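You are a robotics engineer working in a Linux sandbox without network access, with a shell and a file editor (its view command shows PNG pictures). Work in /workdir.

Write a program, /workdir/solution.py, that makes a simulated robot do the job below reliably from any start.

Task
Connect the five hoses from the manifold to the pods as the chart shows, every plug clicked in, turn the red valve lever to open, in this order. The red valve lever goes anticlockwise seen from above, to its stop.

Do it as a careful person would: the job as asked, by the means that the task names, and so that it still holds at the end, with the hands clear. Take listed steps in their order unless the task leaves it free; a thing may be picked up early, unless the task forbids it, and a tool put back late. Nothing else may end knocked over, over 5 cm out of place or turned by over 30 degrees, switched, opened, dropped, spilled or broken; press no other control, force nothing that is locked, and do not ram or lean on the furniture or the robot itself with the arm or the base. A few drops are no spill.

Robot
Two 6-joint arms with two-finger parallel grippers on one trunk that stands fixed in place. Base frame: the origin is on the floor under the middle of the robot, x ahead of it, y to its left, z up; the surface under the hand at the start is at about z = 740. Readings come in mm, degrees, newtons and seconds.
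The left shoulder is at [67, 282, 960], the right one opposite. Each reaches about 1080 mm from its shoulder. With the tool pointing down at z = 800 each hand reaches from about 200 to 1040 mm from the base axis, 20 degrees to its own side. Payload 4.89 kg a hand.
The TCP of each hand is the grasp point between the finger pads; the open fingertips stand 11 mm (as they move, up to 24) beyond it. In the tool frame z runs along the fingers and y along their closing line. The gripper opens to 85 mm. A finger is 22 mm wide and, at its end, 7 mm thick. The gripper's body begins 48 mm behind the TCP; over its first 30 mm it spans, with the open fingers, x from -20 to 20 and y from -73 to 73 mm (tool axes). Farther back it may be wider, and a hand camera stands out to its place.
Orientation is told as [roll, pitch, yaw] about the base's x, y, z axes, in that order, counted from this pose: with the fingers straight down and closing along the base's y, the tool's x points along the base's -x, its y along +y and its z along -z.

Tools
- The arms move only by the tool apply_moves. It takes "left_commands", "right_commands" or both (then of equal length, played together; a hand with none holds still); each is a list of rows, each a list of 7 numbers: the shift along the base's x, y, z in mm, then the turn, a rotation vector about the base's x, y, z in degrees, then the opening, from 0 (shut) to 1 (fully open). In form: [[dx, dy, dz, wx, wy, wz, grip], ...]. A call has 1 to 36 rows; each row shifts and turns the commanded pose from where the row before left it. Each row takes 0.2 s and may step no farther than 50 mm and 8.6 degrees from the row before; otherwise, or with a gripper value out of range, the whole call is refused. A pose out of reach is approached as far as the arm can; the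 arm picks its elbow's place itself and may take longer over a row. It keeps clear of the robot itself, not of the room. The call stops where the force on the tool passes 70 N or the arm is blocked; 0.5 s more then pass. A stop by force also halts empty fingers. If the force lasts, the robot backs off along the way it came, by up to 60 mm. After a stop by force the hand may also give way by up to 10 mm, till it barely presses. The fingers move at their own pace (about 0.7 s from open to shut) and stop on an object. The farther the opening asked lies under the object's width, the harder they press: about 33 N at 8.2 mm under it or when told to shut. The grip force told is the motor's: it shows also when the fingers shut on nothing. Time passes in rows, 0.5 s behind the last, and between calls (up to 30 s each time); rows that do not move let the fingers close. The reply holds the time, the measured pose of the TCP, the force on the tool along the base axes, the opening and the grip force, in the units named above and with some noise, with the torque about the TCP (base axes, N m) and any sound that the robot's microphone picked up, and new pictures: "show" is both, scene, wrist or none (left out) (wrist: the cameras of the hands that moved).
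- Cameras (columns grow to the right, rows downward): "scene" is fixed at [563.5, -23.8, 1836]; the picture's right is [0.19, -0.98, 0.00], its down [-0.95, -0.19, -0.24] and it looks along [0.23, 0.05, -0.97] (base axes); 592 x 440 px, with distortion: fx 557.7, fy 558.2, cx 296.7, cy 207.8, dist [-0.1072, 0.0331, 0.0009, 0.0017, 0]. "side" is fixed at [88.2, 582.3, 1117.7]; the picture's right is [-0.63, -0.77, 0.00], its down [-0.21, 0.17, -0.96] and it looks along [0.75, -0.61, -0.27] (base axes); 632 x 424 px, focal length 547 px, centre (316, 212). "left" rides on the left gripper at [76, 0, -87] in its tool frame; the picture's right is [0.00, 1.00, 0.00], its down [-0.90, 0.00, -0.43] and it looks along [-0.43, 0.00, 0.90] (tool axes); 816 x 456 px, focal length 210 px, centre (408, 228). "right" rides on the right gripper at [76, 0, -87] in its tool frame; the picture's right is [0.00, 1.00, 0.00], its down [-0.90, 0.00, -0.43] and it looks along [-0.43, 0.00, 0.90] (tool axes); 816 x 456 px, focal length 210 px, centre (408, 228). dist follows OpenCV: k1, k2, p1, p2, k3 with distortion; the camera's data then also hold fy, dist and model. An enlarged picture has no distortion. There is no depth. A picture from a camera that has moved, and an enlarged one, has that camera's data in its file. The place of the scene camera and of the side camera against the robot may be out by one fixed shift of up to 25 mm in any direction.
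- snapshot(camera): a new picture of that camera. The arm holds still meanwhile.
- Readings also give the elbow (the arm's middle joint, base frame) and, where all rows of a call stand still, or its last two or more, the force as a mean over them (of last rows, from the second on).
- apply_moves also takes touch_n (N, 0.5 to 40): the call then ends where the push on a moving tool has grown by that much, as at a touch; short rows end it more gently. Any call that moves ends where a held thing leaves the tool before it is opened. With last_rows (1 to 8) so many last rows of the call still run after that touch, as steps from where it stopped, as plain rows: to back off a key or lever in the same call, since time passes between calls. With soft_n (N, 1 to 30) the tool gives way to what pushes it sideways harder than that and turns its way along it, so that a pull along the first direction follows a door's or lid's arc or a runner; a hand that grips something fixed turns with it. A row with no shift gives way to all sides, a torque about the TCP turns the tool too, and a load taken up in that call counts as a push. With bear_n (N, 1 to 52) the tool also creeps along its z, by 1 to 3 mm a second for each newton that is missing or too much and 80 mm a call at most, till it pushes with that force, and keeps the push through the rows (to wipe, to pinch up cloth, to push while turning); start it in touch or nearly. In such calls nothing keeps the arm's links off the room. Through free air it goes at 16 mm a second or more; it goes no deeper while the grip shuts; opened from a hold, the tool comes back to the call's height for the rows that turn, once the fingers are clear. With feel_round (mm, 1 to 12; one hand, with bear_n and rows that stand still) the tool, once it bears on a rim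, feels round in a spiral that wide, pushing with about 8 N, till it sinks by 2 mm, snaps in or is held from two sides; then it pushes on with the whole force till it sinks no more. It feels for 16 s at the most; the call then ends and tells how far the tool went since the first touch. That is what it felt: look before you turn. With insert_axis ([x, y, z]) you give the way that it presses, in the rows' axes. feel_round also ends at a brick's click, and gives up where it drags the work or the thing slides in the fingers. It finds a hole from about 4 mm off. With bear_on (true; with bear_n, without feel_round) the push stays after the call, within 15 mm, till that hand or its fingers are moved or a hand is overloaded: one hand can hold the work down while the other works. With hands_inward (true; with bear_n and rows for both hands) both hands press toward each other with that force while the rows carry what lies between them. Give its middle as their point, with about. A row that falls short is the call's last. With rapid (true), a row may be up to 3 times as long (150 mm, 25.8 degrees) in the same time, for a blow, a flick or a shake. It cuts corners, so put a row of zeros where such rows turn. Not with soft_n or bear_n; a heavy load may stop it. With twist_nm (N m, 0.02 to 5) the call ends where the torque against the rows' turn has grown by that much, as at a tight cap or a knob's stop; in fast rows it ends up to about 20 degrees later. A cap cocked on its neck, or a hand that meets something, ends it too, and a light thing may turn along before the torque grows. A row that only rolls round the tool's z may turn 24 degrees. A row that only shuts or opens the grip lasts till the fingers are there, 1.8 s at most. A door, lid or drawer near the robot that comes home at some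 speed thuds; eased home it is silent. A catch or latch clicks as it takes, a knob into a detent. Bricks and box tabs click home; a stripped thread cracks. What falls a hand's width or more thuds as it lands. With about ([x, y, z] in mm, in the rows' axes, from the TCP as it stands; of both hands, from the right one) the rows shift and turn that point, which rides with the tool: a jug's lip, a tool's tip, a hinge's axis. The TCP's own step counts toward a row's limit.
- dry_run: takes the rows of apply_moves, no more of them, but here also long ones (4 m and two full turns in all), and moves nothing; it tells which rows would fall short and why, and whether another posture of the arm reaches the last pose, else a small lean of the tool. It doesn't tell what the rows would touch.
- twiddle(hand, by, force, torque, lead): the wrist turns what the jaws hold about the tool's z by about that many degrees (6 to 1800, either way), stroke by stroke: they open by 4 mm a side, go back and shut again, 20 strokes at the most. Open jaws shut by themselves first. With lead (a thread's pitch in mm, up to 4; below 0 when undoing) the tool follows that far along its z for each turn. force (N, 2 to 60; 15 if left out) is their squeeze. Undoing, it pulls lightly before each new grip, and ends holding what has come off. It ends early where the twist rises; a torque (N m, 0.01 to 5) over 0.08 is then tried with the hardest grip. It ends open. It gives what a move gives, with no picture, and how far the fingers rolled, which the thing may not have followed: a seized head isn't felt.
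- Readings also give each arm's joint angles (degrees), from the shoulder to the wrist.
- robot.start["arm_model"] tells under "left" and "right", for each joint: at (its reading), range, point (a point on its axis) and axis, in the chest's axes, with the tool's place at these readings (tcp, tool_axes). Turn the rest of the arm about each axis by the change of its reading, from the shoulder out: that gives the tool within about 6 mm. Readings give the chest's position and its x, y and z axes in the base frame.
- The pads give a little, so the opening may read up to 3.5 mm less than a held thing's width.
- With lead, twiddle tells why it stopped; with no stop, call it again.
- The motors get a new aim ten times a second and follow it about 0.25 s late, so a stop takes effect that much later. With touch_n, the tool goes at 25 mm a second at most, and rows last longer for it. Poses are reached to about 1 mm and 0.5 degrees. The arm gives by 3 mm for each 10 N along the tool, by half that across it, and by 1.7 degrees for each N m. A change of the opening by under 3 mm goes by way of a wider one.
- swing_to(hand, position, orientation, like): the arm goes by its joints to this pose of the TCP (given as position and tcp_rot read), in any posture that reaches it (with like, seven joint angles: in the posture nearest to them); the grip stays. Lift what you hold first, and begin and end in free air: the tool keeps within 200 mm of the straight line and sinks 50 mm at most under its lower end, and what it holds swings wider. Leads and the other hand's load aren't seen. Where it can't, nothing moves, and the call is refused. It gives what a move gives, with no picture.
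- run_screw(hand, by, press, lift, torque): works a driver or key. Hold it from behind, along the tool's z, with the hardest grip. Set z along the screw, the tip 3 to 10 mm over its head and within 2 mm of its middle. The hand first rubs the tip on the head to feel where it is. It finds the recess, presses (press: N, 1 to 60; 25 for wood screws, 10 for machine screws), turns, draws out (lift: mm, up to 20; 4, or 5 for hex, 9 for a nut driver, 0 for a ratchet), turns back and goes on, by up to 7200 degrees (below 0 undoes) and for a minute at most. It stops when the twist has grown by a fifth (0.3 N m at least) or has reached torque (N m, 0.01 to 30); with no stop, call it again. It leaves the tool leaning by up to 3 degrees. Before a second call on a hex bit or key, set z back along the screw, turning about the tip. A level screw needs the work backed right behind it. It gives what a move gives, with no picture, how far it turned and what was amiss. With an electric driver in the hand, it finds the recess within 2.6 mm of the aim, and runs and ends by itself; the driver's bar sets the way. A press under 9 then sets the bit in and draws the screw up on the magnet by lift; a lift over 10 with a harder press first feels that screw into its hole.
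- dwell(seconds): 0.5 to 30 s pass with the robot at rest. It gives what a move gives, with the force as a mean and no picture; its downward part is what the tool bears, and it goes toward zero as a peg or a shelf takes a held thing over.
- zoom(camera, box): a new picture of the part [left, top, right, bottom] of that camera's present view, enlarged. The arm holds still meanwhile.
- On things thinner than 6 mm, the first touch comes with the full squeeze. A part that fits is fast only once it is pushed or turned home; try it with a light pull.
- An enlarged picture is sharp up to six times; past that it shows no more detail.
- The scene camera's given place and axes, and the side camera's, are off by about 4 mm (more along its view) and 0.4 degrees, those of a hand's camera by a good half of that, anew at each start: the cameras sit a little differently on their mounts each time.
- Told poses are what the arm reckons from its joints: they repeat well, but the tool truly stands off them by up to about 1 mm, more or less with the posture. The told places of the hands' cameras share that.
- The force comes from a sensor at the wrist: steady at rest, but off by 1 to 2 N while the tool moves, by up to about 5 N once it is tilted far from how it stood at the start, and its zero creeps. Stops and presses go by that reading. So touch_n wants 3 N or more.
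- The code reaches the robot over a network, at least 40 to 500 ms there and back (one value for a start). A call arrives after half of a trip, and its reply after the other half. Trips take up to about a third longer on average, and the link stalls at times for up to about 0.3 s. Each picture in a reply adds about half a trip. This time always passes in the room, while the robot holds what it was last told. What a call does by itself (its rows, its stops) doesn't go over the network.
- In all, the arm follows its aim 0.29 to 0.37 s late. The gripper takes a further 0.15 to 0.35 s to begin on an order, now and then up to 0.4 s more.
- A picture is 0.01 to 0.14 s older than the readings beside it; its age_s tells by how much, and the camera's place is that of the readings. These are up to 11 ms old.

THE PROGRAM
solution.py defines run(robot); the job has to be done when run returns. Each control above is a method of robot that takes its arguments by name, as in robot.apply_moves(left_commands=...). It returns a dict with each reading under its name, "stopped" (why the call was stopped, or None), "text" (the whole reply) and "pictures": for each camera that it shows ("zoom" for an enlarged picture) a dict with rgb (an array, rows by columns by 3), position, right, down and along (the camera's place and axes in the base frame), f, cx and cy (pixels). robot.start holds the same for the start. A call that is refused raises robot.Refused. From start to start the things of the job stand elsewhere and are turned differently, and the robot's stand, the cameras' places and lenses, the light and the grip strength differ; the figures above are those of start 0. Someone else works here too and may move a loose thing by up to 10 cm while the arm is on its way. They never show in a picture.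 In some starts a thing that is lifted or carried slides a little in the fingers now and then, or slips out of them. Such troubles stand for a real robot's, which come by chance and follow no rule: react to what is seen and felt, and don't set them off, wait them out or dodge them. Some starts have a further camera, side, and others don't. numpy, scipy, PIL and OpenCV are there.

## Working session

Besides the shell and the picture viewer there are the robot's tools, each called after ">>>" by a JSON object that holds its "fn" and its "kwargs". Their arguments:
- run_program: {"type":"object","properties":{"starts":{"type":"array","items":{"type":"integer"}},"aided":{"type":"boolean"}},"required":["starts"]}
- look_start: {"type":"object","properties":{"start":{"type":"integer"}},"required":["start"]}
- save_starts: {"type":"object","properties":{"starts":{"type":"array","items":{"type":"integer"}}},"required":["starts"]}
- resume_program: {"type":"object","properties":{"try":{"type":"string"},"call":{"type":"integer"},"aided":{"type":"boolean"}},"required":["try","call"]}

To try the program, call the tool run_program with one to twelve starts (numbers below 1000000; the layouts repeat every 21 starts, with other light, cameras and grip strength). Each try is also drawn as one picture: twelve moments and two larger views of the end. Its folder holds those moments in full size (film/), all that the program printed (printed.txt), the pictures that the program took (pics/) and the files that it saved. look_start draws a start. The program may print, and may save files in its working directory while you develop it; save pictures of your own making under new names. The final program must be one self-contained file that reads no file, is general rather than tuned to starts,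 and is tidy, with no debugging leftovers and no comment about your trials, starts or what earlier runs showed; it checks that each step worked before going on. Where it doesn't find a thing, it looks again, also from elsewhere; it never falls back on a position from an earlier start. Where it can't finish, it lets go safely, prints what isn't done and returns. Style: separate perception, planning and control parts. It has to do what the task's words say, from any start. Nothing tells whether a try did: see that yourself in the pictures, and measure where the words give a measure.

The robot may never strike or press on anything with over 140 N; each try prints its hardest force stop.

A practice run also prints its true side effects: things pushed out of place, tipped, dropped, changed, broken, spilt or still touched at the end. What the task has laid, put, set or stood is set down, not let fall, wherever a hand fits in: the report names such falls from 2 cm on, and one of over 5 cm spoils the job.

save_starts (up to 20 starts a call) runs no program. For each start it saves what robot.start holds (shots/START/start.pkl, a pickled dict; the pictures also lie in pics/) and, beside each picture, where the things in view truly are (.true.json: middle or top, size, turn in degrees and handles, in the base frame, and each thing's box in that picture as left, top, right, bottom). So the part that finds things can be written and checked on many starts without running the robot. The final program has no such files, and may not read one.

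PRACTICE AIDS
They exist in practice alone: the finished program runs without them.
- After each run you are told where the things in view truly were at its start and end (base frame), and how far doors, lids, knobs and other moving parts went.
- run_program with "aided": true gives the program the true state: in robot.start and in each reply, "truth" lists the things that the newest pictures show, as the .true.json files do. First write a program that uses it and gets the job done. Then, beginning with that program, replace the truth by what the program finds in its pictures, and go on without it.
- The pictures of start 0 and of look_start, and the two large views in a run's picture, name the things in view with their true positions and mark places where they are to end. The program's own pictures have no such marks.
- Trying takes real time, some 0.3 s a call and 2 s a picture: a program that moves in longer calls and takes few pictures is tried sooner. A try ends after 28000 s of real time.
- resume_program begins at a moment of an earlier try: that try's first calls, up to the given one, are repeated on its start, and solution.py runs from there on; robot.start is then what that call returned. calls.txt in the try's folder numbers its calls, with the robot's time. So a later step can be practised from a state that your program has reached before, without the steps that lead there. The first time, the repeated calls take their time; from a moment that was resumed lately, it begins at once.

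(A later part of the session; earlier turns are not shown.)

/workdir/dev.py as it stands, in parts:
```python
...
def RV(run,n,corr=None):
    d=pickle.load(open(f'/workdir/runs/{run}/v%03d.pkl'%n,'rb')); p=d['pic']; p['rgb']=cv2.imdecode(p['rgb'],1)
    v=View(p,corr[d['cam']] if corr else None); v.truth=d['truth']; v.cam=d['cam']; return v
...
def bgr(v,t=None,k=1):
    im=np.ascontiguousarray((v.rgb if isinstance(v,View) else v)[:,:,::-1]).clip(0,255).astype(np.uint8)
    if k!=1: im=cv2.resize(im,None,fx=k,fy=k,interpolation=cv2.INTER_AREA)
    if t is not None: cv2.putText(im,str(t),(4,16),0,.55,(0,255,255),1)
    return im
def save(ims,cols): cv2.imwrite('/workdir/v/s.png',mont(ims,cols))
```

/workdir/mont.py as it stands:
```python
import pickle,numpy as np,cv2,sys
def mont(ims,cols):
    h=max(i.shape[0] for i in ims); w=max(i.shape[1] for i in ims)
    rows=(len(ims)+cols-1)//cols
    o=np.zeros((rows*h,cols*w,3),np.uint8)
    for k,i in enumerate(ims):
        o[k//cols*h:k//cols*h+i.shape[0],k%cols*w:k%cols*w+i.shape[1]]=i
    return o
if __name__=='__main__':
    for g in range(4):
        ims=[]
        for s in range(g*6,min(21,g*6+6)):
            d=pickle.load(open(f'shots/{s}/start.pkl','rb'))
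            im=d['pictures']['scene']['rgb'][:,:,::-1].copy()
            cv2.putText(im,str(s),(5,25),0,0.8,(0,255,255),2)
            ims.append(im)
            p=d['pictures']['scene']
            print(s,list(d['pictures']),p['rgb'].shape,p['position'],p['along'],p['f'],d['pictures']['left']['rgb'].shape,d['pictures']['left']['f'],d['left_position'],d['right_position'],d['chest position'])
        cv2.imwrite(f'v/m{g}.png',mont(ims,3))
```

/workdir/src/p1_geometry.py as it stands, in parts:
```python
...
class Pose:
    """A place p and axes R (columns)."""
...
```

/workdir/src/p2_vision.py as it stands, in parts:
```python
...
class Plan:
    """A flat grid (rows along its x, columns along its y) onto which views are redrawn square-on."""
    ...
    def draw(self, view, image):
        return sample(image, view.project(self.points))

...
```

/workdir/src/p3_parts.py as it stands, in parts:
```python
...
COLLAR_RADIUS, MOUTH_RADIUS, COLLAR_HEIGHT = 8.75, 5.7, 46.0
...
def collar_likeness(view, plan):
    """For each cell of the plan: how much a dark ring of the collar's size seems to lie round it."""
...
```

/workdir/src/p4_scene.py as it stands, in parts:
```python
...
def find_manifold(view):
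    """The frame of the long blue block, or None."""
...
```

```bash
cd /workdir && cat src/p1_geometry.py src/p2_vision.py
```

```text
import itertools
from dataclasses import dataclass, field

import cv2
import numpy as np
from scipy import ndimage
from scipy.optimize import least_squares, linear_sum_assignment
from scipy.spatial import cKDTree
from scipy.spatial.transform import Rotation

# ======================================================================================
# Geometry (mm and degrees, base frame unless said otherwise)
# ======================================================================================

X, Y, Z = np.eye(3)
HANDS = ("left", "right")
SIDE = {"left": 1, "right": -1}
OTHER = {"left": "right", "right": "left"}
TOOL_DOWN = np.diag([-1.0, 1.0, -1.0])
TABLE_Z = 740.0


class Trouble(Exception):
    """A step did not work."""


def unit(v):
    v = np.asarray(v, float)
    return v / np.maximum(np.linalg.norm(v, axis=-1, keepdims=True), 1e-9)


def length(v):
    return np.linalg.norm(v, axis=-1)


def flat(v):
    return np.asarray(v, float) * [1, 1, 0]


def turn(axis, angle):
    return Rotation.from_rotvec(unit(axis) * angle, degrees=True).as_matrix()


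def turn_vector(matrix):
    return Rotation.from_matrix(matrix).as_rotvec(degrees=True)


def heading(azimuth):
    a = np.radians(azimuth)
    return np.stack([np.cos(a), np.sin(a), np.zeros_like(a)], -1)


def azimuth_of(v):
    return float(np.degrees(np.arctan2(v[1], v[0])))


def wrap(angle):
    return (angle + 180) % 360 - 180


def angle_between(a, b):
    return float(np.degrees(np.arccos(np.clip(unit(a) @ unit(b), -1, 1))))


def aligning(a, b):
    """The least rotation that takes direction a to direction b."""
    axis = np.cross(a, b)
    if length(axis) < 1e-6:
        axis = np.cross(a, X if abs(a[0]) < 0.9 else Y)
    return turn(axis, angle_between(a, b))


class Pose:
    """A place p and axes R (columns)."""

    def __init__(self, p=(0, 0, 0), R=None):
        self.p = np.array(p, float)
        self.R = np.eye(3) if R is None else np.array(R, float)

    def __matmul__(self, other):
        return Pose(self(other.p), self.R @ other.R)

    def __call__(self, points):
        return np.asarray(points, float) @ self.R.T + self.p

    def inverse(self):
        return Pose(-self.R.T @ self.p, self.R.T)

    def shifted(self, shift):
        return Pose(self.p + shift, self.R)

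    def nudged(self, step):
        """Moved by a shift and a rotation vector in its own axes."""
        return self @ Pose(step[:3], Rotation.from_rotvec(step[3:], degrees=True).as_matrix())


# ======================================================================================
# Perception: pictures, colours and outline fitting
# ======================================================================================

COLOURS = ("red", "yellow", "green", "blue", "white")
# name: middle hue, half width of the hue, least saturation
HUES = {"red": (1, 14, 0.45), "yellow": (44, 14, 0.55), "green": (130, 35, 0.33),
        "blue": (218, 24, 0.42), "brass": (40, 17, 0.52)}


def ramp(value, low, high):
    return np.clip((value - low) / (high - low), 0, 1)


def colour_map(rgb, name):
    """How well each pixel fits the named colour, from 0 to 1."""
    hue, sat, val = cv2.split(cv2.cvtColor(np.asarray(rgb, np.float32), cv2.COLOR_RGB2HSV))
    if name == "white":
        return ramp(sat, 0.32, 0.22) * ramp(val, 105, 135)
    middle, half, least = HUES[name]
    return (ramp(np.abs(wrap(hue - middle)), half + 4, half - 2)
            * ramp(sat, least - 0.06, least + 0.06) * ramp(val, 25, 45))


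class View:
    """An undistorted picture and the pose of its camera (right, down, along)."""

    def __init__(self, picture, correction=None):
        self.rgb = np.asarray(picture["rgb"], np.float32)
        u, _, vt = np.linalg.svd(np.stack([picture[k] for k in ("right", "down", "along")], 1))
        self.told = Pose(picture["position"], u @ vt)
        self.pose = self.told @ (correction or Pose())
        self.f = float(picture["f"])
        self.centre = np.array([picture["cx"], picture["cy"]], float) - 0.5
        self.size = np.array(self.rgb.shape[1::-1])
        self.smooth = cv2.GaussianBlur(self.rgb, (0, 0), 0.8)
        self._maps = {}

    def project(self, points):
        local = (np.asarray(points, float) - self.pose.p) @ self.pose.R
        return self.centre + self.f * local[..., :2] / np.maximum(local[..., 2:], 1.0)

    def ray(self, pixel):
        return unit(self.pose.R @ np.append((np.asarray(pixel) - self.centre) / self.f, 1.0))

    def scale(self, point):
        """Pixels to the millimetre at that point."""
        return self.f / max((point - self.pose.p) @ self.pose.R[:, 2], 1.0)

    def shows(self, points, margin=0):
        pixels = self.project(points)
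        return np.all((pixels >= margin) & (pixels <= self.size - 1 - margin), -1)

    def shows_past_fingers(self, points):
        return self.shows(points) & (self.project(points)[..., 1] < self.centre[1] + 0.1 * self.f)

    def colour(self, name):
        if name not in self._maps:
            self._maps[name] = colour_map(self.smooth, name)
        return self._maps[name]


def sample(image, pixels, border=cv2.BORDER_CONSTANT):
    """The image's values at any array of pixel places."""
    places = np.asarray(pixels, np.float32).reshape(-1, 2)
    count, width = len(places), 256
    places = np.pad(places, ((0, -count % width), (0, 0))).reshape(-1, width, 2)
    values = cv2.remap(image, places, None, cv2.INTER_LINEAR, borderMode=border)
    return values.reshape(-1, *image.shape[2:])[:count].reshape(np.shape(pixels)[:-1] + image.shape[2:])


class Plan:
    """A flat grid (rows along its x, columns along its y) onto which views are redrawn square-on."""

    def __init__(self, pose, half_x, half_y, step):
        self.step, self.pose = step, pose @ Pose([-half_x, -half_y, 0])
        self.shape = int(2 * half_x / step) + 1, int(2 * half_y / step) + 1
        self.points = self.place(np.moveaxis(np.indices(self.shape), 0, -1))

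    def place(self, cells):
        return self.pose(np.asarray(cells, float) @ np.eye(3)[:2] * self.step)

    def cell(self, points):
        return self.pose.inverse()(points)[..., :2] / self.step

    def draw(self, view, image):
        return sample(image, view.project(self.points))

    def mask(self, view, colour):
        return self.draw(view, view.colour(colour)) > 0.5

    def read(self, image, points):
        return sample(image.astype(np.float32), self.cell(points)[..., ::-1], cv2.BORDER_REPLICATE)

    def best(self, scores):
        return self.points[np.unravel_index(scores.argmax(), scores.shape)]

    def depth(self, mask):
        """How far each cell lies inside the mask, in mm."""
        return cv2.distanceTransform(mask.astype(np.uint8), cv2.DIST_L2, cv2.DIST_MASK_PRECISE) * self.step

    def grown(self, mask, by):
        return self.depth(~mask) <= by

    def opened(self, mask, radius):
        return self.grown(self.depth(mask) > radius, radius)

    def closed(self, mask, radius):
        return self.depth(self.grown(mask, radius)) > radius

    def oblong(self, mask):
        """Middle, long direction, length and width of the least rectangle round a mask."""
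        corners = self.place(cv2.boxPoints(cv2.minAreaRect(np.argwhere(mask).astype(np.float32))))
        short, long = sorted(np.diff(corners[:3], axis=0), key=length)
        return corners.mean(0), unit(long), length(long), length(short)


def blobs(mask, least=1):
    """The connected parts of a mask, the largest first."""
    labels, _ = ndimage.label(mask, np.ones((3, 3)))
    sizes = np.bincount(labels.ravel())[1:]
    return [labels == i + 1 for i in np.argsort(-sizes)[:40] if sizes[i] >= least]


def rim(radius, height, azimuths):
    """Points and tangents on a circle round the z axis."""
    return radius * heading(azimuths) + height * Z, heading(azimuths + 90)


def segment(a, b, count):
    """Points and tangents on a straight edge."""
    share = (np.arange(count)[:, None] + 0.5) / count
    return a + (b - a) * share, np.tile(unit(b - a), (count, 1))


def flanks(eye, low, high, count):
    """Both sides of the outline of a cone round z, between two (radius, height) pairs."""
    half = np.degrees(np.arccos(min(low[0] / max(length(eye[:2]), 1e-6), 1)))
    outs = [heading(azimuth_of(eye) + sign * half) for sign in (-1, 1)]
    return [segment(low[0] * out + low[1] * Z, high[0] * out + high[1] * Z, count) for out in outs]


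def edge_profiles(view, pose, outline, reach):
    """Where the picture has edges across each point of a model's outline.

    Returns the edges' offsets and strengths, and how the points follow a nudge of the pose (all in mm).
    """
    points, tangents = (np.concatenate(part) for part in zip(*outline(pose.inverse()(view.pose.p))))
    pixels = view.project(pose(points))
    along = unit(view.project(pose(points + 0.2 * tangents)) - pixels)
    across = along[:, ::-1] * [1, -1]
    scale = view.scale(pose.p)
    span = int(reach * scale) + 4
    steps = np.arange(-span, span + 1.0)
    spread = np.linspace(-1, 1, 5) * max(1.0, 0.4 * scale)
    strip = (pixels[:, None, None] + across[:, None, None] * steps[:, None, None]
             + along[:, None, None] * spread[:, None])
    profile = sample(view.smooth, strip, cv2.BORDER_REPLICATE).mean(2)
    slope = length(profile[:, 2:] - profile[:, :-2]) / 2
    before, here, after = slope[:, :-2], slope[:, 1:-1], slope[:, 2:]
    peak = (here > before) & (here >= after)
    offsets = (steps[2:-2] + peak * 0.5 * (after - before) / np.maximum(2 * here - before - after, 1e-6)) / scale
    strengths = peak * here ** 2 / (here ** 2 + 5.0 ** 2) * view.shows(pose(points), 3)[:, None]
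    follows = np.stack([np.sum((view.project(pose.nudged(0.05 * e)(points)) - pixels) * across, 1)
                        for e in np.eye(6)], 1) / (0.05 * scale)
    return offsets, strengths, follows


def fit_outline(views, pose, outline, doubt, widths=(1.2, 0.7, 0.4, 0.2, 0.12)):
    """Moves a model until its outline lies on the pictures' edges.

    doubt tells how far each of the pose's six figures may be out. Returns the pose and the share
    of the outline that found an edge.
    """
    start, stiffness = pose, np.diag(1 / np.square(np.asarray(doubt, float)))
    for width in widths:
        found = [(*edge_profiles(view, pose, outline, 3 * width), max(width, 0.7 / view.scale(pose.p)))
                 for view in views]
        gone = start.inverse() @ pose
        gone, step = np.append(gone.p, turn_vector(gone.R)), np.zeros(6)
        for _ in range(8):
            matrix, vector, support = stiffness.copy(), -stiffness @ gone, []
            for offsets, strengths, follows, sigma in found:
                weights = strengths * np.exp(-0.5 * ((offsets - (follows @ step)[:, None]) / sigma) ** 2)
                total = weights.sum(1) + 1e-9
                trust = total / (total + 0.25) / (3 * sigma) ** 2
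                matrix += follows.T @ (follows * trust[:, None])
                vector += follows.T @ (trust * (weights * offsets).sum(1) / total)
                support.append(weights.max(1))
            step = np.linalg.solve(matrix, vector)
        pose = pose.nudged(step)
    return pose, float(np.concatenate(support).mean())
```

```bash
cd /workdir && cat src/p3_parts.py src/p4_scene.py
```

```text
# ======================================================================================
# Perception: plugs and sockets
# ======================================================================================
# A plug's frame has its origin at the tip of the pin and z towards the hose. A socket's place is
# the middle of the top of its black collar.

PIN_LENGTH, NUT_TOP, SLEEVE_TOP = 14.5, 22.0, 43.3
SLEEVE_MIDDLE = 32.0
SLEEVE_RADIUS, HOSE_RADIUS = 7.03, 3.0
COLLAR_RADIUS, MOUTH_RADIUS, COLLAR_HEIGHT = 8.75, 5.7, 46.0


def held_plug_outline(eye):
    """The edges of a plug that finger pads on its sleeve leave in plain view."""
    front = azimuth_of(eye) + np.linspace(-65, 65, 9)
    boot = (4.92, 44.3), (3.37, 49.4)
    parts = flanks(eye, (3.92, 3), (3.92, 9), 5) + flanks(eye, *boot, 4)
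    parts += [rim(2.7, -0.2, front[2:-2]), rim(SLEEVE_RADIUS, NUT_TOP, front),
              rim(SLEEVE_RADIUS, SLEEVE_TOP, front), rim(*boot[0], front), rim(*boot[1], front)]
    corners = 8.45 * heading(np.arange(7) * 60.0)
    facing = [(eye - corners[i]) @ (corners[i] + corners[i + 1]) > 0 for i in range(6)]
    for i in range(6):
        if facing[i]:
            parts += [segment(corners[i] + z * Z, corners[i + 1] + z * Z, 5) for z in (PIN_LENGTH, NUT_TOP)]
        if facing[i] or facing[i - 1]:
            parts.append(segment(corners[i] + (PIN_LENGTH + 0.5) * Z, corners[i] + (NUT_TOP - 1.5) * Z, 5))
    return parts


def plug_outline(eye):
    return held_plug_outline(eye) + flanks(eye, (SLEEVE_RADIUS, NUT_TOP + 2), (SLEEVE_RADIUS, SLEEVE_TOP - 1), 8)


def collar_outline(eye):
    near = azimuth_of(eye)
    return [rim(COLLAR_RADIUS, 0, near + np.arange(0, 360, 10.0)),
            rim(MOUTH_RADIUS, 0.15, near + np.arange(0, 360, 15.0)),
            rim(4.4, -1.35, near + np.arange(90, 271, 15.0))]


def plug_likeness(views, colour, nuts, axes):
    """For many guesses (middle of the nut, axis): how much the pictures look like such a plug."""
    total = np.ones(len(nuts))
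    for view in views:
        side = unit(np.cross(axes, view.pose.p - nuts))
        frame = np.stack([np.cross(side, axes), side, axes], 1)

        def read(image, points):
            return sample(image, view.project(nuts[:, None] + np.array(points, float) @ frame))

        on_sleeve = [(f, s, z) for z in (7, 14, 22) for f, s in ((4.5, -5.3), (7, 0), (4.5, 5.3))]
        pairs = [((0, 4.5 * s, z), (0, 10.5 * s, z)) for z in (4, 12, 21) for s in (-1, 1)]
        pairs += [((0, 0, 37), (0, 6.5 * s, 37)) for s in (-1, 1)]
        inside, outside = (read(view.smooth, points) for points in zip(*pairs))
        nut = read(view.colour("brass"), [(5.5, -5.5, 0), (8, 0, -2.3), (8, 0, 2.3), (5.5, 5.5, 0)]).mean(1)
        pin = 1 - read(view.colour("brass"), [(4, 0, -14), (8, 0, -6)]).mean(1)
        sleeve = read(view.colour(colour), on_sleeve).mean(1)
        hose = read(view.colour(colour), [(0, 0, 33), (0, 0, 41)]).mean(1)
        contrast = ramp(length(inside - outside), 5, 45).mean(1)
        total *= nut * sleeve * (0.3 + 0.7 * pin) * (0.5 + 0.5 * hose) * (0.2 + 0.8 * contrast)
    return total ** (1 / len(views)) * (0.5 + 0.5 * axes[:, 2] ** 2)


def directions_round(axis, spread, step=13.0):
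    """Directions about a step apart within a cone."""
    count = int(41253 / step ** 2)
    index = np.arange(count)
    height = 1 - 2 * index / count
    every = heading(index * 137.508) * np.sqrt(1 - height ** 2)[:, None] + height[:, None] * Z
    return every[height >= np.cos(np.radians(spread))] @ aligning(Z, axis).T


def search_plugs(views, colour, places, axes, wander=np.eye(3), most=2):
    """The plugs of a colour that the views show near any of the places: a list of (pose, likeness)."""
    for view in views:
        size = max(1, int(5 * view.scale(places.mean(0))))
        places = places[sample(cv2.blur(view.colour("brass"), (size, size)), view.project(places)) > 0.55]
        if not len(places):
            return []
    rng = np.random.default_rng(0)
    places = rng.permutation(places)[:120000 // len(axes)]
    axes, nuts = np.tile(axes, (len(places), 1)), np.repeat(places, len(axes), 0)
    nuts = nuts + 2 * axes
    scores, found = plug_likeness(views, colour, nuts, axes), []
    for _ in range(most + 2):
        best = scores.argmax()
        if scores[best] < 0.1:
            break
        nut, axis = nuts[best], axes[best]
        for spread in (2.0, 1.5, 1.0, 0.7):
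            tried = nut + rng.normal(0, spread, (300, 3)) @ wander, unit(axis + rng.normal(0, spread / 20, (300, 3)))
            likeness = plug_likeness(views, colour, *tried)
            top = np.argsort(-likeness)[:20]
            nut, axis = tried[0][top].mean(0), unit(tried[1][top].mean(0))
        scores[(length(nuts - nuts[best]) < 9) | (length(nuts - nut - 8 * axis) < 13)] = 0
        pose = Pose(nut - axis * (PIN_LENGTH + NUT_TOP) / 2, aligning(Z, axis))
        found.append((pose, float(likeness[top].mean())))
    kept = []
    for pose, likeness in sorted(found, key=lambda item: -item[1]):
        apart = [max(length(view.project(pose(25 * Z)) - view.project(other(25 * Z))) / view.scale(pose.p)
                     for view in views) for other, _ in kept]
        if likeness > 0.3 and min(apart, default=np.inf) > 14:
            kept.append((pose, likeness))
    return kept[:most]


def find_plugs(views, colour, middle, reach=140, spread=50):
    """Plugs of a colour within reach of a place, from two or more views."""
    steps = np.arange(-reach, reach + 1, 3.0)
    places = middle + np.stack(np.meshgrid(steps, steps, steps), -1).reshape(-1, 3)
    return search_plugs(views, colour, places[places[:, 2] > TABLE_Z], directions_round(Z, spread))


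def measure_plug(view, colour, guess, reach, outline=plug_outline):
    """A plug's exact pose from one close view, or None."""
    axes = aligning(Z, unit(guess(25 * Z) - view.pose.p))
    steps = np.arange(-reach, reach + 0.1, 1.5)
    places = guess(16 * Z) + np.stack(np.meshgrid(steps, steps, [0]), -1).reshape(-1, 3) @ axes.T
    leans = np.array([turn(axes[:, 2], a) @ guess.R[:, 2] for a in (-12, -6, 0, 6, 12)])
    rough = search_plugs([view], colour, places, leans, (axes * [1, 1, 0]).T, 1)
    if not rough:
        return None
    rough = rough[0][0]
    sideways = unit(np.cross(axes[:, 2], rough.R[:, 2]))
    axis = unit(guess.R[:, 2] - sideways * (guess.R[:, 2] @ sideways))
    doubt, fits = (4, 4, 4, 10, 10, 15), []
    for lean, roll in itertools.product((0, -12, 12, -24, 24), range(0, 60, 15)):
        R = turn(sideways, lean) @ aligning(Z, axis) @ turn(Z, roll)
        fits.append(fit_outline([view], Pose(rough(18 * Z) - R[:, 2] * 18, R), outline, doubt, (1.2, 0.7, 0.35)))
    fits.sort(key=lambda fit: -fit[1])
    pose, support = max((fit_outline([view], pose, outline, doubt, (0.25, 0.15, 0.12)) for pose, _ in fits[:3]),
                        key=lambda fit: fit[1])
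    debug("measure_plug", support=support, pose=pose, guess=guess)
    return pose if support > 0.33 else None


def collar_likeness(view, plan):
    """For each cell of the plan: how much a dark ring of the collar's size seems to lie round it."""
    image = cv2.GaussianBlur(plan.draw(view, view.rgb), (0, 0), 0.25 / plan.step)
    slopes = [s / plan.step for s in np.gradient(image, axis=(0, 1))]
    brightest, seen = image.max(-1), view.shows(plan.points)
    dark = (ramp(brightest, 125, 75) * ramp(brightest - image.min(-1), 45, 20) * seen).astype(np.float32)
    ring, outer, inner = np.zeros((3, *dark.shape))
    ways = heading(np.arange(0, 360, 15.0))[:, :2]
    for way in ways:
        def at(field_, radius):
            return ndimage.shift(field_, np.round(-way * radius / plan.step), order=0)

        edge = length(slopes[0] * way[0] + slopes[1] * way[1])
        skew = length(slopes[0] * way[1] - slopes[1] * way[0])
        edge = edge ** 2 / (edge ** 2 + 6 * skew ** 2 + 100)
        ring += at(dark, (COLLAR_RADIUS + MOUTH_RADIUS) / 2) / len(ways)
        outer += at(edge, COLLAR_RADIUS) / len(ways)
        inner += at(edge, MOUTH_RADIUS - 0.5) / len(ways)
    return ring ** 3 * (0.7 * outer + 0.3 * inner)


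def sight_collar(view, guess, reach, depth_doubt=0.01):
    """Where one view shows the collar that should be near the guess, or None."""
    if not view.shows(guess, 10 * view.scale(guess)):
        return None
    plan = Plan(Pose(guess), reach + 10, reach + 10, 0.4)
    likeness = collar_likeness(view, plan) * (length(plan.points - guess) <= reach)
    if likeness.max() < 0.25:
        return None
    start = Pose(plan.points[np.unravel_index(likeness.argmax(), likeness.shape)])
    pose, support = fit_outline([view], start, collar_outline, (2, 2, depth_doubt, 0.01, 0.01, 0.01), (0.4, 0.25, 0.15))
    debug("sight_collar", likeness=likeness.max(), support=support, off=pose.p - guess)
    return pose.p if support > 0.25 else None


def adjust_bundle(sightings, sockets, firmness):
    """Fits a hand camera's mounting error and the sockets' places to sightings (view, index, pixel)."""
    def misses(x):
        correction, places = Pose().nudged(x[:6]), sockets + x[6:].reshape(-1, 3)
        out = []
        for view, index, pixel in sightings:
            local = (view.told @ correction).inverse()(places[index])
            out.append((local[:2] - (pixel - view.centre) / view.f * local[2]) / 0.3)
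        return np.concatenate([*out, x[:3] / 3.0, x[3:6] / 0.3, x[6:] * firmness])

    fit = least_squares(misses, np.zeros(6 + sockets.size), loss="soft_l1")
    spread = 0.3 * float(np.median(np.abs(fit.fun[:2 * len(sightings)])))
    return Pose().nudged(fit.x[:6]), sockets + fit.x[6:].reshape(-1, 3), spread


# ======================================================================================
# Perception: the manifold, the pods, the chart, the lever and the loose hoses
# ======================================================================================

POD_TO_SOCKET, POD_HEIGHT, LEVER_HEIGHT = 41.0, 40.0, 48.0
MANIFOLD_HALF_WIDTH, MANIFOLD_HEIGHT = 17.0, 30.0
CHART_LEAN, CHART_HEIGHT = 29.0, 300.0


def facing_robot(middle, along):
    """A level frame with y along the given line, to the left, and x away from the robot."""
    left = unit(flat(along)) * np.sign(np.cross(middle, along)[2])
    return Pose(middle, np.stack([np.cross(left, Z), left, Z], 1))


def find_manifold(view):
    """The frame of the long blue block, or None."""
    plan = Plan(Pose([800, 0, TABLE_Z + MANIFOLD_HEIGHT]), 350, 600, 2.0)
    bars = [plan.oblong(blob) for blob in blobs(plan.closed(plan.opened(plan.mask(view, "blue"), 8), 16), 800)]
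    bars = [bar for bar in bars if 220 < bar[2] < 300 and 25 < bar[3] < 90]
    if not bars:
        return None
    middle, along, _, width = min(bars, key=lambda bar: bar[0][0])
    return facing_robot(middle, along) @ Pose([width / 2 - MANIFOLD_HALF_WIDTH, 0, -MANIFOLD_HEIGHT])


def highest_peaks(plan, scores, count, apart):
    scores, peaks = scores.copy(), []
    for _ in range(count):
        peaks.append((plan.best(scores), scores.max()))
        scores[length(plan.points - peaks[-1][0]) < apart] = -1
    return peaks


def find_sockets(view, manifold):
    """The five ports, the five pods' sockets and the pods' middles, each from left to right; or None."""
    tops = Plan(manifold @ Pose([-160, 0, POD_HEIGHT]), 140, 240, 1.0)
    corner = np.maximum(np.abs(np.moveaxis(np.indices((45, 45)), 0, -1) - 22.0) - 13, 0)
    seal, beside = np.abs(length(corner) - 5.7) < 1.3, np.abs(np.abs(length(corner) - 5.7) - 2.9) < 0.7
    kernel = (beside / beside.sum() - seal / seal.sum()).astype(np.float32)
    pods = highest_peaks(tops, cv2.filter2D(np.log(tops.draw(view, view.rgb).mean(-1) + 20), -1, kernel), 5, 45)
    plan = Plan(manifold @ Pose([-110, 0, COLLAR_HEIGHT]), 150, 220, 0.6)
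    likeness, local = collar_likeness(view, plan), manifold.inverse()(plan.points)
    ports = highest_peaks(plan, likeness * (np.abs(local[..., 0]) < 12) * (np.abs(local[..., 1]) < 125), 5, 35)
    inlets = [highest_peaks(plan, likeness * (length(flat(plan.points - pod - manifold.R[:, 0] * POD_TO_SOCKET)) < 10),
                            1, 0)[0] for pod, _ in pods]
    debug("find_sockets", pods=[s for _, s in pods], ports=[s for _, s in ports], inlets=[s for _, s in inlets])
    if min(score for _, score in pods) < 0.2 or min(score for _, score in ports + inlets) < 0.12:
        return None
    return [np.array(sorted((place for place, _ in group), key=lambda place: -place @ manifold.R[:, 1]))
            for group in (ports, inlets, pods)]


def glyph(mask):
    """The largest mark in a mask, brought to a standard size."""
    marks = blobs(mask)
    if not marks:
        return np.zeros(256)
    box = marks[0][ndimage.find_objects(marks[0].astype(int))[0]]
    small = cv2.GaussianBlur(cv2.resize(box.astype(np.float32), (16, 16), interpolation=cv2.INTER_AREA), (0, 0), 0.7)
    return unit(small.ravel() - small.mean())


def read_labels(view, manifold, ports, pods):
    """The numerals on the manifold's front and the letters on the pods, as glyphs."""
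    def marks(pose, half, sign):
        grey = sign * Plan(pose, half, 14, 0.5).draw(view, view.rgb)[..., 0]
        return glyph(grey > np.percentile(grey, [4, 96]).mean())

    drop = [-MANIFOLD_HALF_WIDTH, 0, MANIFOLD_HEIGHT / 2 - COLLAR_HEIGHT]
    front, top = manifold.R @ turn(Y, -90) @ turn(Z, 180), manifold.R @ turn(Z, 180)
    return ([marks(Pose(port + manifold.R @ drop, front), 12, 1) for port in ports],
            [marks(Pose(pod, top), 14, -1) for pod in pods])


def match_labels(on_chart, on_things):
    """For each label of the chart, the thing that bears it; a near tie goes to the same order."""
    likeness = np.array(on_chart) @ np.array(on_things).T
    debug("match_labels", diagonal=np.diag(likeness), rest=(likeness - np.eye(5)).max())
    return linear_sum_assignment(-likeness - 0.3 * np.eye(len(likeness)))[1]


def find_chart(view, manifold):
    """The level frame at the middle of the chart's foot and the chart's width, or None."""
    plan = Plan(manifold @ Pose([160, 0, 0]), 135, 480, 1.5)
    grey = plan.draw(view, view.smooth).min(-1)
    sheets = blobs(plan.opened(plan.closed(grey > 0.7 * np.percentile(grey, 95), 8), 12), 8000)
    if not sheets:
        return None
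    columns = np.flatnonzero(sheets[0].any(0))
    edge = plan.place(np.c_[sheets[0].argmax(0)[columns], columns])
    lines = [np.abs(np.cross(unit(b - a), edge - a)[:, 2]) < 3 for a, b in zip(edge[::8], edge[80::8])]
    foot = edge[max(lines, key=np.sum)] if lines else edge[:1]
    if length(foot[-1] - foot[0]) < 300:
        return None
    along = np.linalg.svd(foot - foot.mean(0), full_matrices=False)[2][0]
    return facing_robot((foot[0] + foot[-1]) / 2, along), length(foot[-1] - foot[0]) + 10


def read_chart(view, foot, width):
    """The chart's lines as {colour: (numeral, letter)} with the glyphs of both rows, or None."""
    sheet = foot @ Pose(R=turn(Y, CHART_LEAN - 90)) @ Pose([CHART_HEIGHT / 2, 0, 0], turn(Z, 180))
    plan = Plan(sheet, CHART_HEIGHT / 2 - 8, width / 2 - 8, 1.0)
    blue = plan.mask(view, "blue")
    bars = blobs(plan.opened(plan.closed(blue, 12), 12), 6000)
    if not bars:
        return None
    rows, columns = np.indices(plan.shape)
    below = (rows > rows[bars[0]].mean()) & ~plan.grown(bars[0], 3)
    ends, lowest = {}, []
    for colour in COLOURS[:4]:
        line = plan.opened(plan.mask(view, colour) & below, 1.5)
        if line.sum() < 200:
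            return None
        lowest.append(rows[line].max())
        ends[colour] = [columns[line & near].mean() for near in (rows < rows[line].min() + 8, rows > lowest[-1] - 8)]
    grey = plan.draw(view, view.smooth).max(-1)
    band = np.abs(rows - np.median(lowest) - 25) < 21
    ink = plan.opened(band & (grey < np.percentile(grey[band], [2, 40]).mean()), 1.0)
    labels = [sorted(blobs(mask, 60)[:5], key=lambda blob: columns[blob].mean())
              for mask in (~blue & (plan.depth(bars[0]) > 2), ink)]
    if min(map(len, labels)) < 5:
        return None
    lines = {colour: tuple(int(np.argmin([abs(columns[blob].mean() - end) for blob in row]))
                           for row, end in zip(labels, both)) for colour, both in ends.items()}
    unused = [set(range(5)) - set(taken) for taken in zip(*lines.values())]
    if max(map(len, unused)) > 1:
        return None
    lines["white"] = tuple(rest.pop() for rest in unused)
    return lines, *([glyph(blob) for blob in row] for row in labels)


def find_lever(view, manifold):
    """The middle and the direction of the lever's red grip, or None."""
    plan = Plan(manifold @ Pose([0, 0, LEVER_HEIGHT]), 110, 290, 0.7)
    grips = [plan.oblong(blob) for blob in blobs(plan.opened(plan.closed(plan.mask(view, "red"), 1), 8), 1200)]
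    grips = [grip for grip in grips if 42 < grip[2] < 75 and grip[3] < 32]
    return grips[0][:2] if grips else None


@dataclass
class LyingHose:
    """A loose hose as seen from above."""
    points: np.ndarray      # along the middle of the tube
    tangents: np.ndarray
    bend: np.ndarray        # the middle of the bend
    ends: np.ndarray        # halfway between the plugs
    plan: Plan
    free: np.ndarray        # for each cell of the plan, the distance to anything but the bare table
    free_of_others: np.ndarray


def hidden_by(plan, view, boxes):
    hidden = np.zeros(plan.shape, np.uint8)
    eye, level = view.pose.p, plan.pose.p[2]
    for box in boxes:
        rays = box.corners() - eye
        cells = plan.cell(eye + rays * (level - eye[2]) / np.minimum(rays[:, 2:], -20))
        cv2.fillConvexPoly(hidden, cv2.convexHull(np.round(cells[:, ::-1]).astype(np.int32)), 1)
    return hidden > 0


def hose_masks(plan, view):
    masks = {colour: plan.mask(view, colour) for colour in COLOURS + ("brass",)}
    grey = plan.draw(view, view.smooth).min(-1)
    masks["white"] &= cv2.morphologyEx(grey, cv2.MORPH_TOPHAT, np.ones((int(34 / plan.step),) * 2, np.uint8)) > 55
    return masks


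def find_hose(view, colour, middle, solids):
    """The hose of that colour where it lies on the table, or None."""
    plan = Plan(Pose([*middle[:2], TABLE_Z + HOSE_RADIUS + 1]), 300, 360, 0.75)
    masks = hose_masks(plan, view)
    seen = view.shows_past_fingers(plan.points) & ~hidden_by(plan, view, solids)
    pieces = [piece for piece in blobs(plan.closed(masks[colour], 1) & seen, 150) if plan.oblong(piece)[2] > 26]
    if not pieces:
        return None
    own = np.any(pieces, 0)
    own &= blobs(plan.grown(own, 18))[0]
    depth = cv2.GaussianBlur(plan.depth(own), (0, 0), 1.0)
    plugs = [plan.points[blob].mean(0) for blob in blobs(depth > 5.6, 25)[:2]]
    ridge = own & (depth > 1.6) & (depth > cv2.dilate(depth, np.ones((3, 3))) - 0.25) & ~plan.grown(depth > 4.8, 9)
    points = plan.points[ridge]
    points = points[np.unique(np.round(points / 2), axis=0, return_index=True)[1]]
    if len(points) < 60 or not plugs:
        return None
    tube = plan.points[own]
    kept, tangents = [], []
    for point, near in zip(points, cKDTree(tube).query_ball_point(points, 9)):
        spread, axes = np.linalg.eigh(np.cov(tube[near].T))
        if spread[2] > 3 * spread[1]:
            kept.append(point + axes[:, 1] * ((tube[near].mean(0) - point) @ axes[:, 1]))
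            tangents.append(axes[:, 2])
    if len(kept) < 30:
        return None
    ends = np.mean(plugs, 0)
    far = length(tube - ends)
    bend = tube[far > far.max() - 7].mean(0)
    anything = np.any(list(masks.values()), 0) | plan.grown(masks["brass"] & ~masks["yellow"], 3)
    others = plan.opened(anything & ~plan.grown(own, 1.5), 1.0)
    return LyingHose(np.array(kept), np.array(tangents), bend, ends, plan, plan.depth(~(others | own)), plan.depth(~others))


def still_lies(view, colour, hose, place):
    """Whether the view shows the hose where it was seen before, near that place."""
    plan = Plan(Pose([*place[:2], TABLE_Z + HOSE_RADIUS]), 90, 90, 0.75)
    points = hose.points[view.shows_past_fingers(hose.points) & (length(hose.points - place) < 80)]
    return len(points) > 3 and plan.read(plan.grown(hose_masks(plan, view)[colour], 1.0), points).mean() > 0.7
```

```bash
cd /workdir && cat src/p5_arm.py src/p7_control.py; cat t5.py; cat x1.py
```

```text
# ======================================================================================
# Planning: the arms, what is in their way, and routes
# ======================================================================================

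FULL_OPENING = 85.0
FINGERTIP = 24.0


class Arm:
    """One arm's kinematics, and its shape as a set of spheres."""

    def __init__(self, hand, model, chest):
        points, axes = np.array(model["point"]), np.array(model["axis"])
        self.side = SIDE[hand]
        self.base = points[0] + chest
        self.upper = length(np.cross(points[3] - points[1], axes[1]))
        self.fore = length(np.cross(points[4] - points[3], axes[1]))
        self.offset = abs((points[5] - points[0]) @ axes[1])
        self.link = abs((points[6] - points[5]) @ axes[5])
        self.tool = abs((model["tcp"] - points[5]) @ axes[6])
        self.limits = np.delete(np.array(model["range"]), 2, 0)
        self.limits[2, 0], self.limits[4] = 12, (10, 170)

    def posture(self, pose):
        """The joint angles and the places of the joints for a pose of the tool, or None."""
        wrist = pose(-self.tool * Z)
        reach = wrist - self.base
        if length(reach[:2]) < 2 * self.offset:
            return None
        swing = azimuth_of(reach) + self.side * np.degrees(np.arcsin(self.offset / length(reach[:2])))
        out, across = heading(swing), heading(swing + 90)
        pointing = pose.R[:, 2]
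        pitch = np.arctan2(-pointing @ out, -pointing[2])
        link = out * np.cos(pitch) - Z * np.sin(pitch)
        far, high = (reach - self.link * link) @ out, reach[2] - self.link * link[2]
        cosine = (far ** 2 + high ** 2 - self.upper ** 2 - self.fore ** 2) / (2 * self.upper * self.fore)
        if abs(cosine) > 1:
            return None
        bend = np.arccos(cosine)
        lift = np.arctan2(far, high) - np.arctan2(self.fore * np.sin(bend), self.upper + self.fore * cosine)
        roll = -self.side * np.arctan2(np.cross(-link, pose.R[:, 0]) @ pointing, -link @ pose.R[:, 0])
        angles = np.append(-self.side * swing, np.degrees(
            [lift, bend, lift + bend - pitch, np.arccos(np.clip(-self.side * pointing @ across, -1, 1)), roll]))
        if np.any(angles < self.limits[:, 0] + 4) or np.any(angles > self.limits[:, 1] - 4):
            return None
        inward = -self.side * self.offset * across
        elbow = self.base + self.upper * (out * np.sin(lift) + Z * np.cos(lift))
        knee = wrist - self.link * link
        return angles, np.array([self.base + inward, elbow + inward, elbow, knee - inward, knee, wrist])

    def strain(self, pose):
        """Near 0 for an easy pose, 1 and more near the arm's limits, infinite beyond them."""
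        posture = self.posture(pose)
        if posture is None:
            return np.inf
        room = np.minimum(posture[0] - self.limits[:, 0], self.limits[:, 1] - posture[0])
        return float(np.sum(np.exp(-(room - 4) / 12)))

    def spheres(self, pose, opening):
        """Rows of x, y, z and radius; None where the pose is out of reach."""
        posture = self.posture(pose)
        if posture is None:
            return None
        joints, hand = posture[1], hand_spheres(opening)
        links = np.concatenate([segment(a, b, n)[0] for a, b, n in zip(joints, joints[1:], (5, 1, 6, 1, 1))])
        return np.vstack([np.c_[pose(hand[:, :3]), hand[:, 3]], np.c_[joints, np.full(len(joints), 68)],
                          np.c_[links, np.full(len(links), 56)]])


def hand_spheres(opening):
    """The gripper and its camera in the tool frame: rows of x, y, z and radius."""
    half = opening / 2
    finger = [(x, half + 4, z, 5.5) for x in (-6, 6) for z in (18, 9, 0, -9)]
    finger += [(0, half + 13, -20, 13), (0, half / 2 + 30, -36, 18), (0, half / 4 + 44, -58, 18), (0, 18, -64, 21)]
    body = [(0, 0, z, 40) for z in (-110, -140, -170, -200)] + [(82, 0, -99, 22), (55, 0, -115, 12)]
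    return np.array(finger + [(x, -y, z, r) for x, y, z, r in finger] + body, float)


def gap(a, b):
    """The least distance between two sets of spheres."""
    return float(np.min(length(a[:, None, :3] - b[:, :3]) - a[:, None, 3] - b[:, 3]))


@dataclass
class Box:
    pose: Pose
    low: tuple
    high: tuple

    def distance(self, points):
        local = self.pose.inverse()(points)
        beyond = np.maximum(np.array(self.low) - local, local - np.array(self.high))
        return length(np.maximum(beyond, 0)) + np.minimum(beyond.max(-1), 0)

    def corners(self):
        return self.pose(list(itertools.product(*zip(self.low, self.high))))


@dataclass
class Room:
    """The arms and what they have to keep off: solid things and the hoses that are connected."""
    arms: dict
    solids: list = field(default_factory=list)
    arches: list = field(default_factory=list)

    def clearance(self, poses, openings, moving=None):
        """The least gap between the arms, and between the moving arms and anything solid."""
        shapes = {hand: self.arms[hand].spheres(pose, openings[hand]) for hand, pose in poses.items()}
        moving = moving or list(poses)
        if any(shapes[hand] is None for hand in moving):
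            return -np.inf
        known = [shape for shape in shapes.values() if shape is not None]
        gaps = [gap(*known) - 8] if len(known) == 2 else []
        for shape in (shapes[hand] for hand in moving):
            gaps.append(np.min(shape[:, 2] - shape[:, 3]) - TABLE_Z)
            gaps += [np.min(box.distance(shape[:, :3]) - shape[:, 3]) for box in self.solids]
        return float(min(gaps))

    def hose_clearance(self, hand, pose, opening):
        shape = self.arms[hand].spheres(pose, opening)
        if shape is None or not self.arches:
            return np.inf
        return gap(shape, np.vstack(self.arches))


def leaning(azimuth, lean):
    """Tool axes with the wrist leaning towards the azimuth and the camera on the underside."""
    return turn(Z, azimuth - 180) @ turn(Y, -lean) @ TOOL_DOWN


def tilt_and_yaw(R):
    tilt = aligning(-Z, R[:, 2])
    return np.append(turn_vector(tilt), azimuth_of(-(tilt.T @ R)[:, 0]))


def between(a, b, share):
    """A tool pose part of the way from a to b; a long roll never passes the wrist's blind side."""
    first, last = tilt_and_yaw(a.R), tilt_and_yaw(b.R)
    if abs(wrap(last[3] - first[3])) < 45:
        last[3] = first[3] + wrap(last[3] - first[3])
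    now = first + (last - first) * share
    tilt = Rotation.from_rotvec(now[:3], degrees=True).as_matrix()
    return Pose(a.p + (b.p - a.p) * share, tilt @ turn(Z, now[3]) @ TOOL_DOWN)


def extent(a, b):
    """How far the tool goes and turns from a to b."""
    steps = [between(a, b, share).R for share in np.linspace(0, 1, 5)]
    return length(b.p - a.p), 4 * max(length(turn_vector(r @ q.T)) for q, r in zip(steps, steps[1:]))


def way_is_free(room, stops, openings, moving, margin):
    for here, there in zip(stops, stops[1:]):
        far, turned = np.max([extent(here[hand], there[hand]) for hand in moving], 0)
        for share in np.linspace(0, 1, int(max(far / 25, turned / 8)) + 2)[1:]:
            poses = {hand: between(here[hand], there[hand], share) for hand in HANDS}
            if room.clearance(poses, openings, moving) < margin[0]:
                return False
            if any(room.hose_clearance(hand, poses[hand], openings[hand]) < margin[1] for hand in moving):
                return False
    return True


def plan_route(room, now, goals, openings):
    """Stops (a pose for each hand) that lead to the goals without touching anything."""
    end, moving = {**now, **goals}, list(goals)
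    if room.clearance(end, openings, moving) < -5:
        raise Trouble("a pose is out of reach or blocked")
    margin = (min(12, max(room.clearance(now, openings, moving), -20) - 2, room.clearance(end, openings, moving) - 2),
              min(20, *(room.hose_clearance(h, at[h], openings[h]) - 3 for h in moving for at in (now, end))))

    def via(poses, height, back):
        return {hand: Pose([pose.p[0] - back, pose.p[1] + back * SIDE[hand], max(pose.p[2], height)], pose.R)
                if hand in goals else pose for hand, pose in poses.items()}

    top = max(poses[hand].p[2] for hand in moving for poses in (now, end))
    routes = [[end]]
    for height, back in itertools.product((top, TABLE_Z + 280, TABLE_Z + 380), (0, 70, 140)):
        first, last = via(now, height, back), via(end, height, back)
        routes += [[first, end], [last, end], [first, last, end]]
    for stops in routes:
        if way_is_free(room, [now] + stops, openings, moving, margin):
            return [{hand: stop[hand] for hand in moving} for stop in stops]
    raise Trouble("no free way to a pose")


# ======================================================================================
# Control: moves, grips and pictures
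# ======================================================================================


class Rig:
    """The robot's controls, with its latest readings."""

    def __init__(self, robot):
        start = robot.start
        self.robot, self.reading, self.sounds = robot, start, []
        self.room = Room({h: Arm(h, start["arm_model"][h], np.array(start["chest position"])) for h in HANDS})
        self.grip = {hand: 1.0 for hand in HANDS}
        self.lens = {hand: View(start["pictures"][hand]) for hand in HANDS}
        self.mount = {hand: self.pose(hand).inverse() @ self.lens[hand].told for hand in HANDS}
        self.correction = {hand: Pose() for hand in HANDS}

    def pose(self, hand):
        R = Rotation.from_euler("xyz", self.reading[hand + "_tcp_rot"], degrees=True).as_matrix()
        return Pose(self.reading[hand + "_position"], R @ TOOL_DOWN)

    def poses(self):
        return {hand: self.pose(hand) for hand in HANDS}

    def width(self, hand):
        return float(self.reading[hand + "_width"])

    def openings(self):
        return {hand: max(self.width(hand), self.grip[hand] * FULL_OPENING) for hand in HANDS}

    def force(self, hand):
        return np.array(self.reading[hand + "_contact_force"], float)

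    def camera(self, hand):
        """The camera's pose in the tool frame."""
        return self.mount[hand] @ self.correction[hand]

    def _take(self, reply):
        self.reading = reply
        self.sounds += [line for line in reply["text"].lower().splitlines() if "sound" in line or "heard" in line]
        return reply["stopped"]

    def play(self, steps, **options):
        """Plays rows of six figures for each hand; returns why the call was stopped, or None."""
        rows = {hand + "_commands": [[*map(float, step), float(self.grip[hand])] for step in own]
                for hand, own in steps.items()}
        return self._take(self.robot.apply_moves(**rows, **options))

    def wait(self, seconds):
        self._take(self.robot.dwell(seconds=seconds))

    def open_to(self, hand, opening):
        self.grip[hand] = opening / FULL_OPENING
        self.play({hand: np.zeros((2, 6))})

    def shift(self, hand, shift, rows, rest=0, **options):
        """A straight move at an even pace."""
        steps = [np.append(np.asarray(shift, float) / rows, np.zeros(3))] * rows + [np.zeros(6)] * rest
        return self.play({hand: steps}, **options)

    def glide(self, goals, pace=1.0, **options):
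        """A straight move that starts and ends gently, so that what hangs does not swing."""
        starts = self.poses()
        far, turned = np.max([extent(starts[hand], goal) for hand, goal in goals.items()], 0)
        needed = int(max(far / 45, turned / 8) * np.pi / 2) + 1
        if needed > 35:
            halfway = {hand: between(starts[hand], goal, 0.5) for hand, goal in goals.items()}
            return self.glide(halfway, pace, **options) or self.glide(goals, pace, **options)
        count = min(35, int(max(needed, np.sqrt(max(far, 3 * turned)) / 2) / pace) + 1)
        shares = (1 - np.cos(np.linspace(0, np.pi, count + 1))) / 2
        steps = {}
        for hand, goal in goals.items():
            way = [between(starts[hand], goal, share) for share in shares]
            steps[hand] = [np.append(b.p - a.p, turn_vector(b.R @ a.R.T)) for a, b in zip(way, way[1:])] + [np.zeros(6)]
        return self.play(steps, **options)

    def travel(self, goals, pace=1.0):
        """Goes to the goals by a free route."""
        for stop in plan_route(self.room, self.poses(), goals, self.openings()):
            stopped = self.glide(stop, pace)
            if stopped or any(length(self.pose(hand).p - pose.p) > 8 for hand, pose in stop.items()):
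                raise Trouble(f"a move fell short ({stopped})")

    def look(self, hand, point, zoom):
        """An enlarged picture from the hand's camera, as nearly centred on the point as it can be."""
        lens = self.lens[hand]
        local = (self.pose(hand) @ self.camera(hand)).inverse()(point)
        size = np.round(lens.size / zoom)
        corner = np.round(np.clip(lens.centre + lens.f * local[:2] / max(local[2], 1) - size / 2, 0, lens.size - size))
        reply = self.robot.zoom(camera=hand, box=[int(v) for v in (*corner, *(corner + size))])
        return View(reply["pictures"]["zoom"], self.correction[hand])

from dev import *
import time
ims=[]
for r in ('008_start13','008_start16'):
    vl,vr,v6,v8,v10=[RV(r,i) for i in (2,3,6,8,10)]; t=time.time()
    m=find_manifold(v6); print(fmt(m),m.R[:,0]); ports,inl,pods=find_sockets(v6,m); print(ports.T[:2],inl.T[:2],pods.T[:2],sep='\n')
    nums,lets=read_labels(v6,m,ports,pods)
    foot,w=find_chart(v10,m); print(fmt(foot),foot.R[:,0],w); lines,cn,cl=read_chart(v10,foot,w); print(lines,match_labels(cn,nums),match_labels(cl,lets))
    print(find_lever(v6,m),time.time()-t)
    for c in COLOURS:
        v=vr if c in('red','green') else vl; t=time.time()
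        h=find_hose(v,c,v.pose.p,[Box(m,(-260,-170,0),(20,170,10)),Box(m,(-20,-240,0),(20,140,45)),Box(m,(-80,-182,40),(0,-158,50)),Box(foot,(0,-w/2,0),(200,w/2,200))])
        print(c,h.bend,h.ends,length(h.bend-h.ends),len(h.points),round(time.time()-t,2))
def run(robot):
    rig=Rig(robot)
    y0=[t for t in robot.start['truth'] if 'lever' in t['name']][0]['pivot'][1]+170
    def cam_at(h,p,az,lean):
        R=leaning(az,lean); return Pose(np.array(p,float)-R@rig.camera(h).p,R)
    def up(h): return (rig.pose(h)@rig.camera(h))([0,-100,100])
    rig.travel({h:cam_at(h,[760,y0+SIDE[h]*340,1150],180,0) for h in HANDS})
    for h in HANDS: rig.look(h,up(h),1.8)
    h='left' if y0>=0 else 'right'
    rig.travel({OTHER[h]:Pose([520,-SIDE[h]*430,1100],TOOL_DOWN)})
    rig.travel({h:cam_at(h,[620,0,1150],180,20)}); rig.look(h,up(h),1.8)
    rig.travel({h:cam_at(h,[750,y0,1080],180,10)}); rig.look(h,up(h),1.8)
    rig.travel({h:cam_at(h,[700,y0,1080],180,48)}); rig.look(h,up(h),1.7)
```

```bash
cd /workdir; ls runs; python3 - <<'E'
from dev import *
v=RV('008_start13',6)
m=find_manifold(v)
plan = Plan(m @ Pose([-110, 0, COLLAR_HEIGHT]), 150, 220, 0.6)
l=collar_likeness(v,plan)
save([bgr(v),bgr(plan.draw(v,v.rgb)[::-1,::-1]),bgr(np.dstack([l*500]*3)[::-1,::-1])],2)
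E
```

```text
003_start0
004_start0
005_start0
006_start0
007_start13
007_start16
007_start4
007_start6
008_start13
008_start16
```

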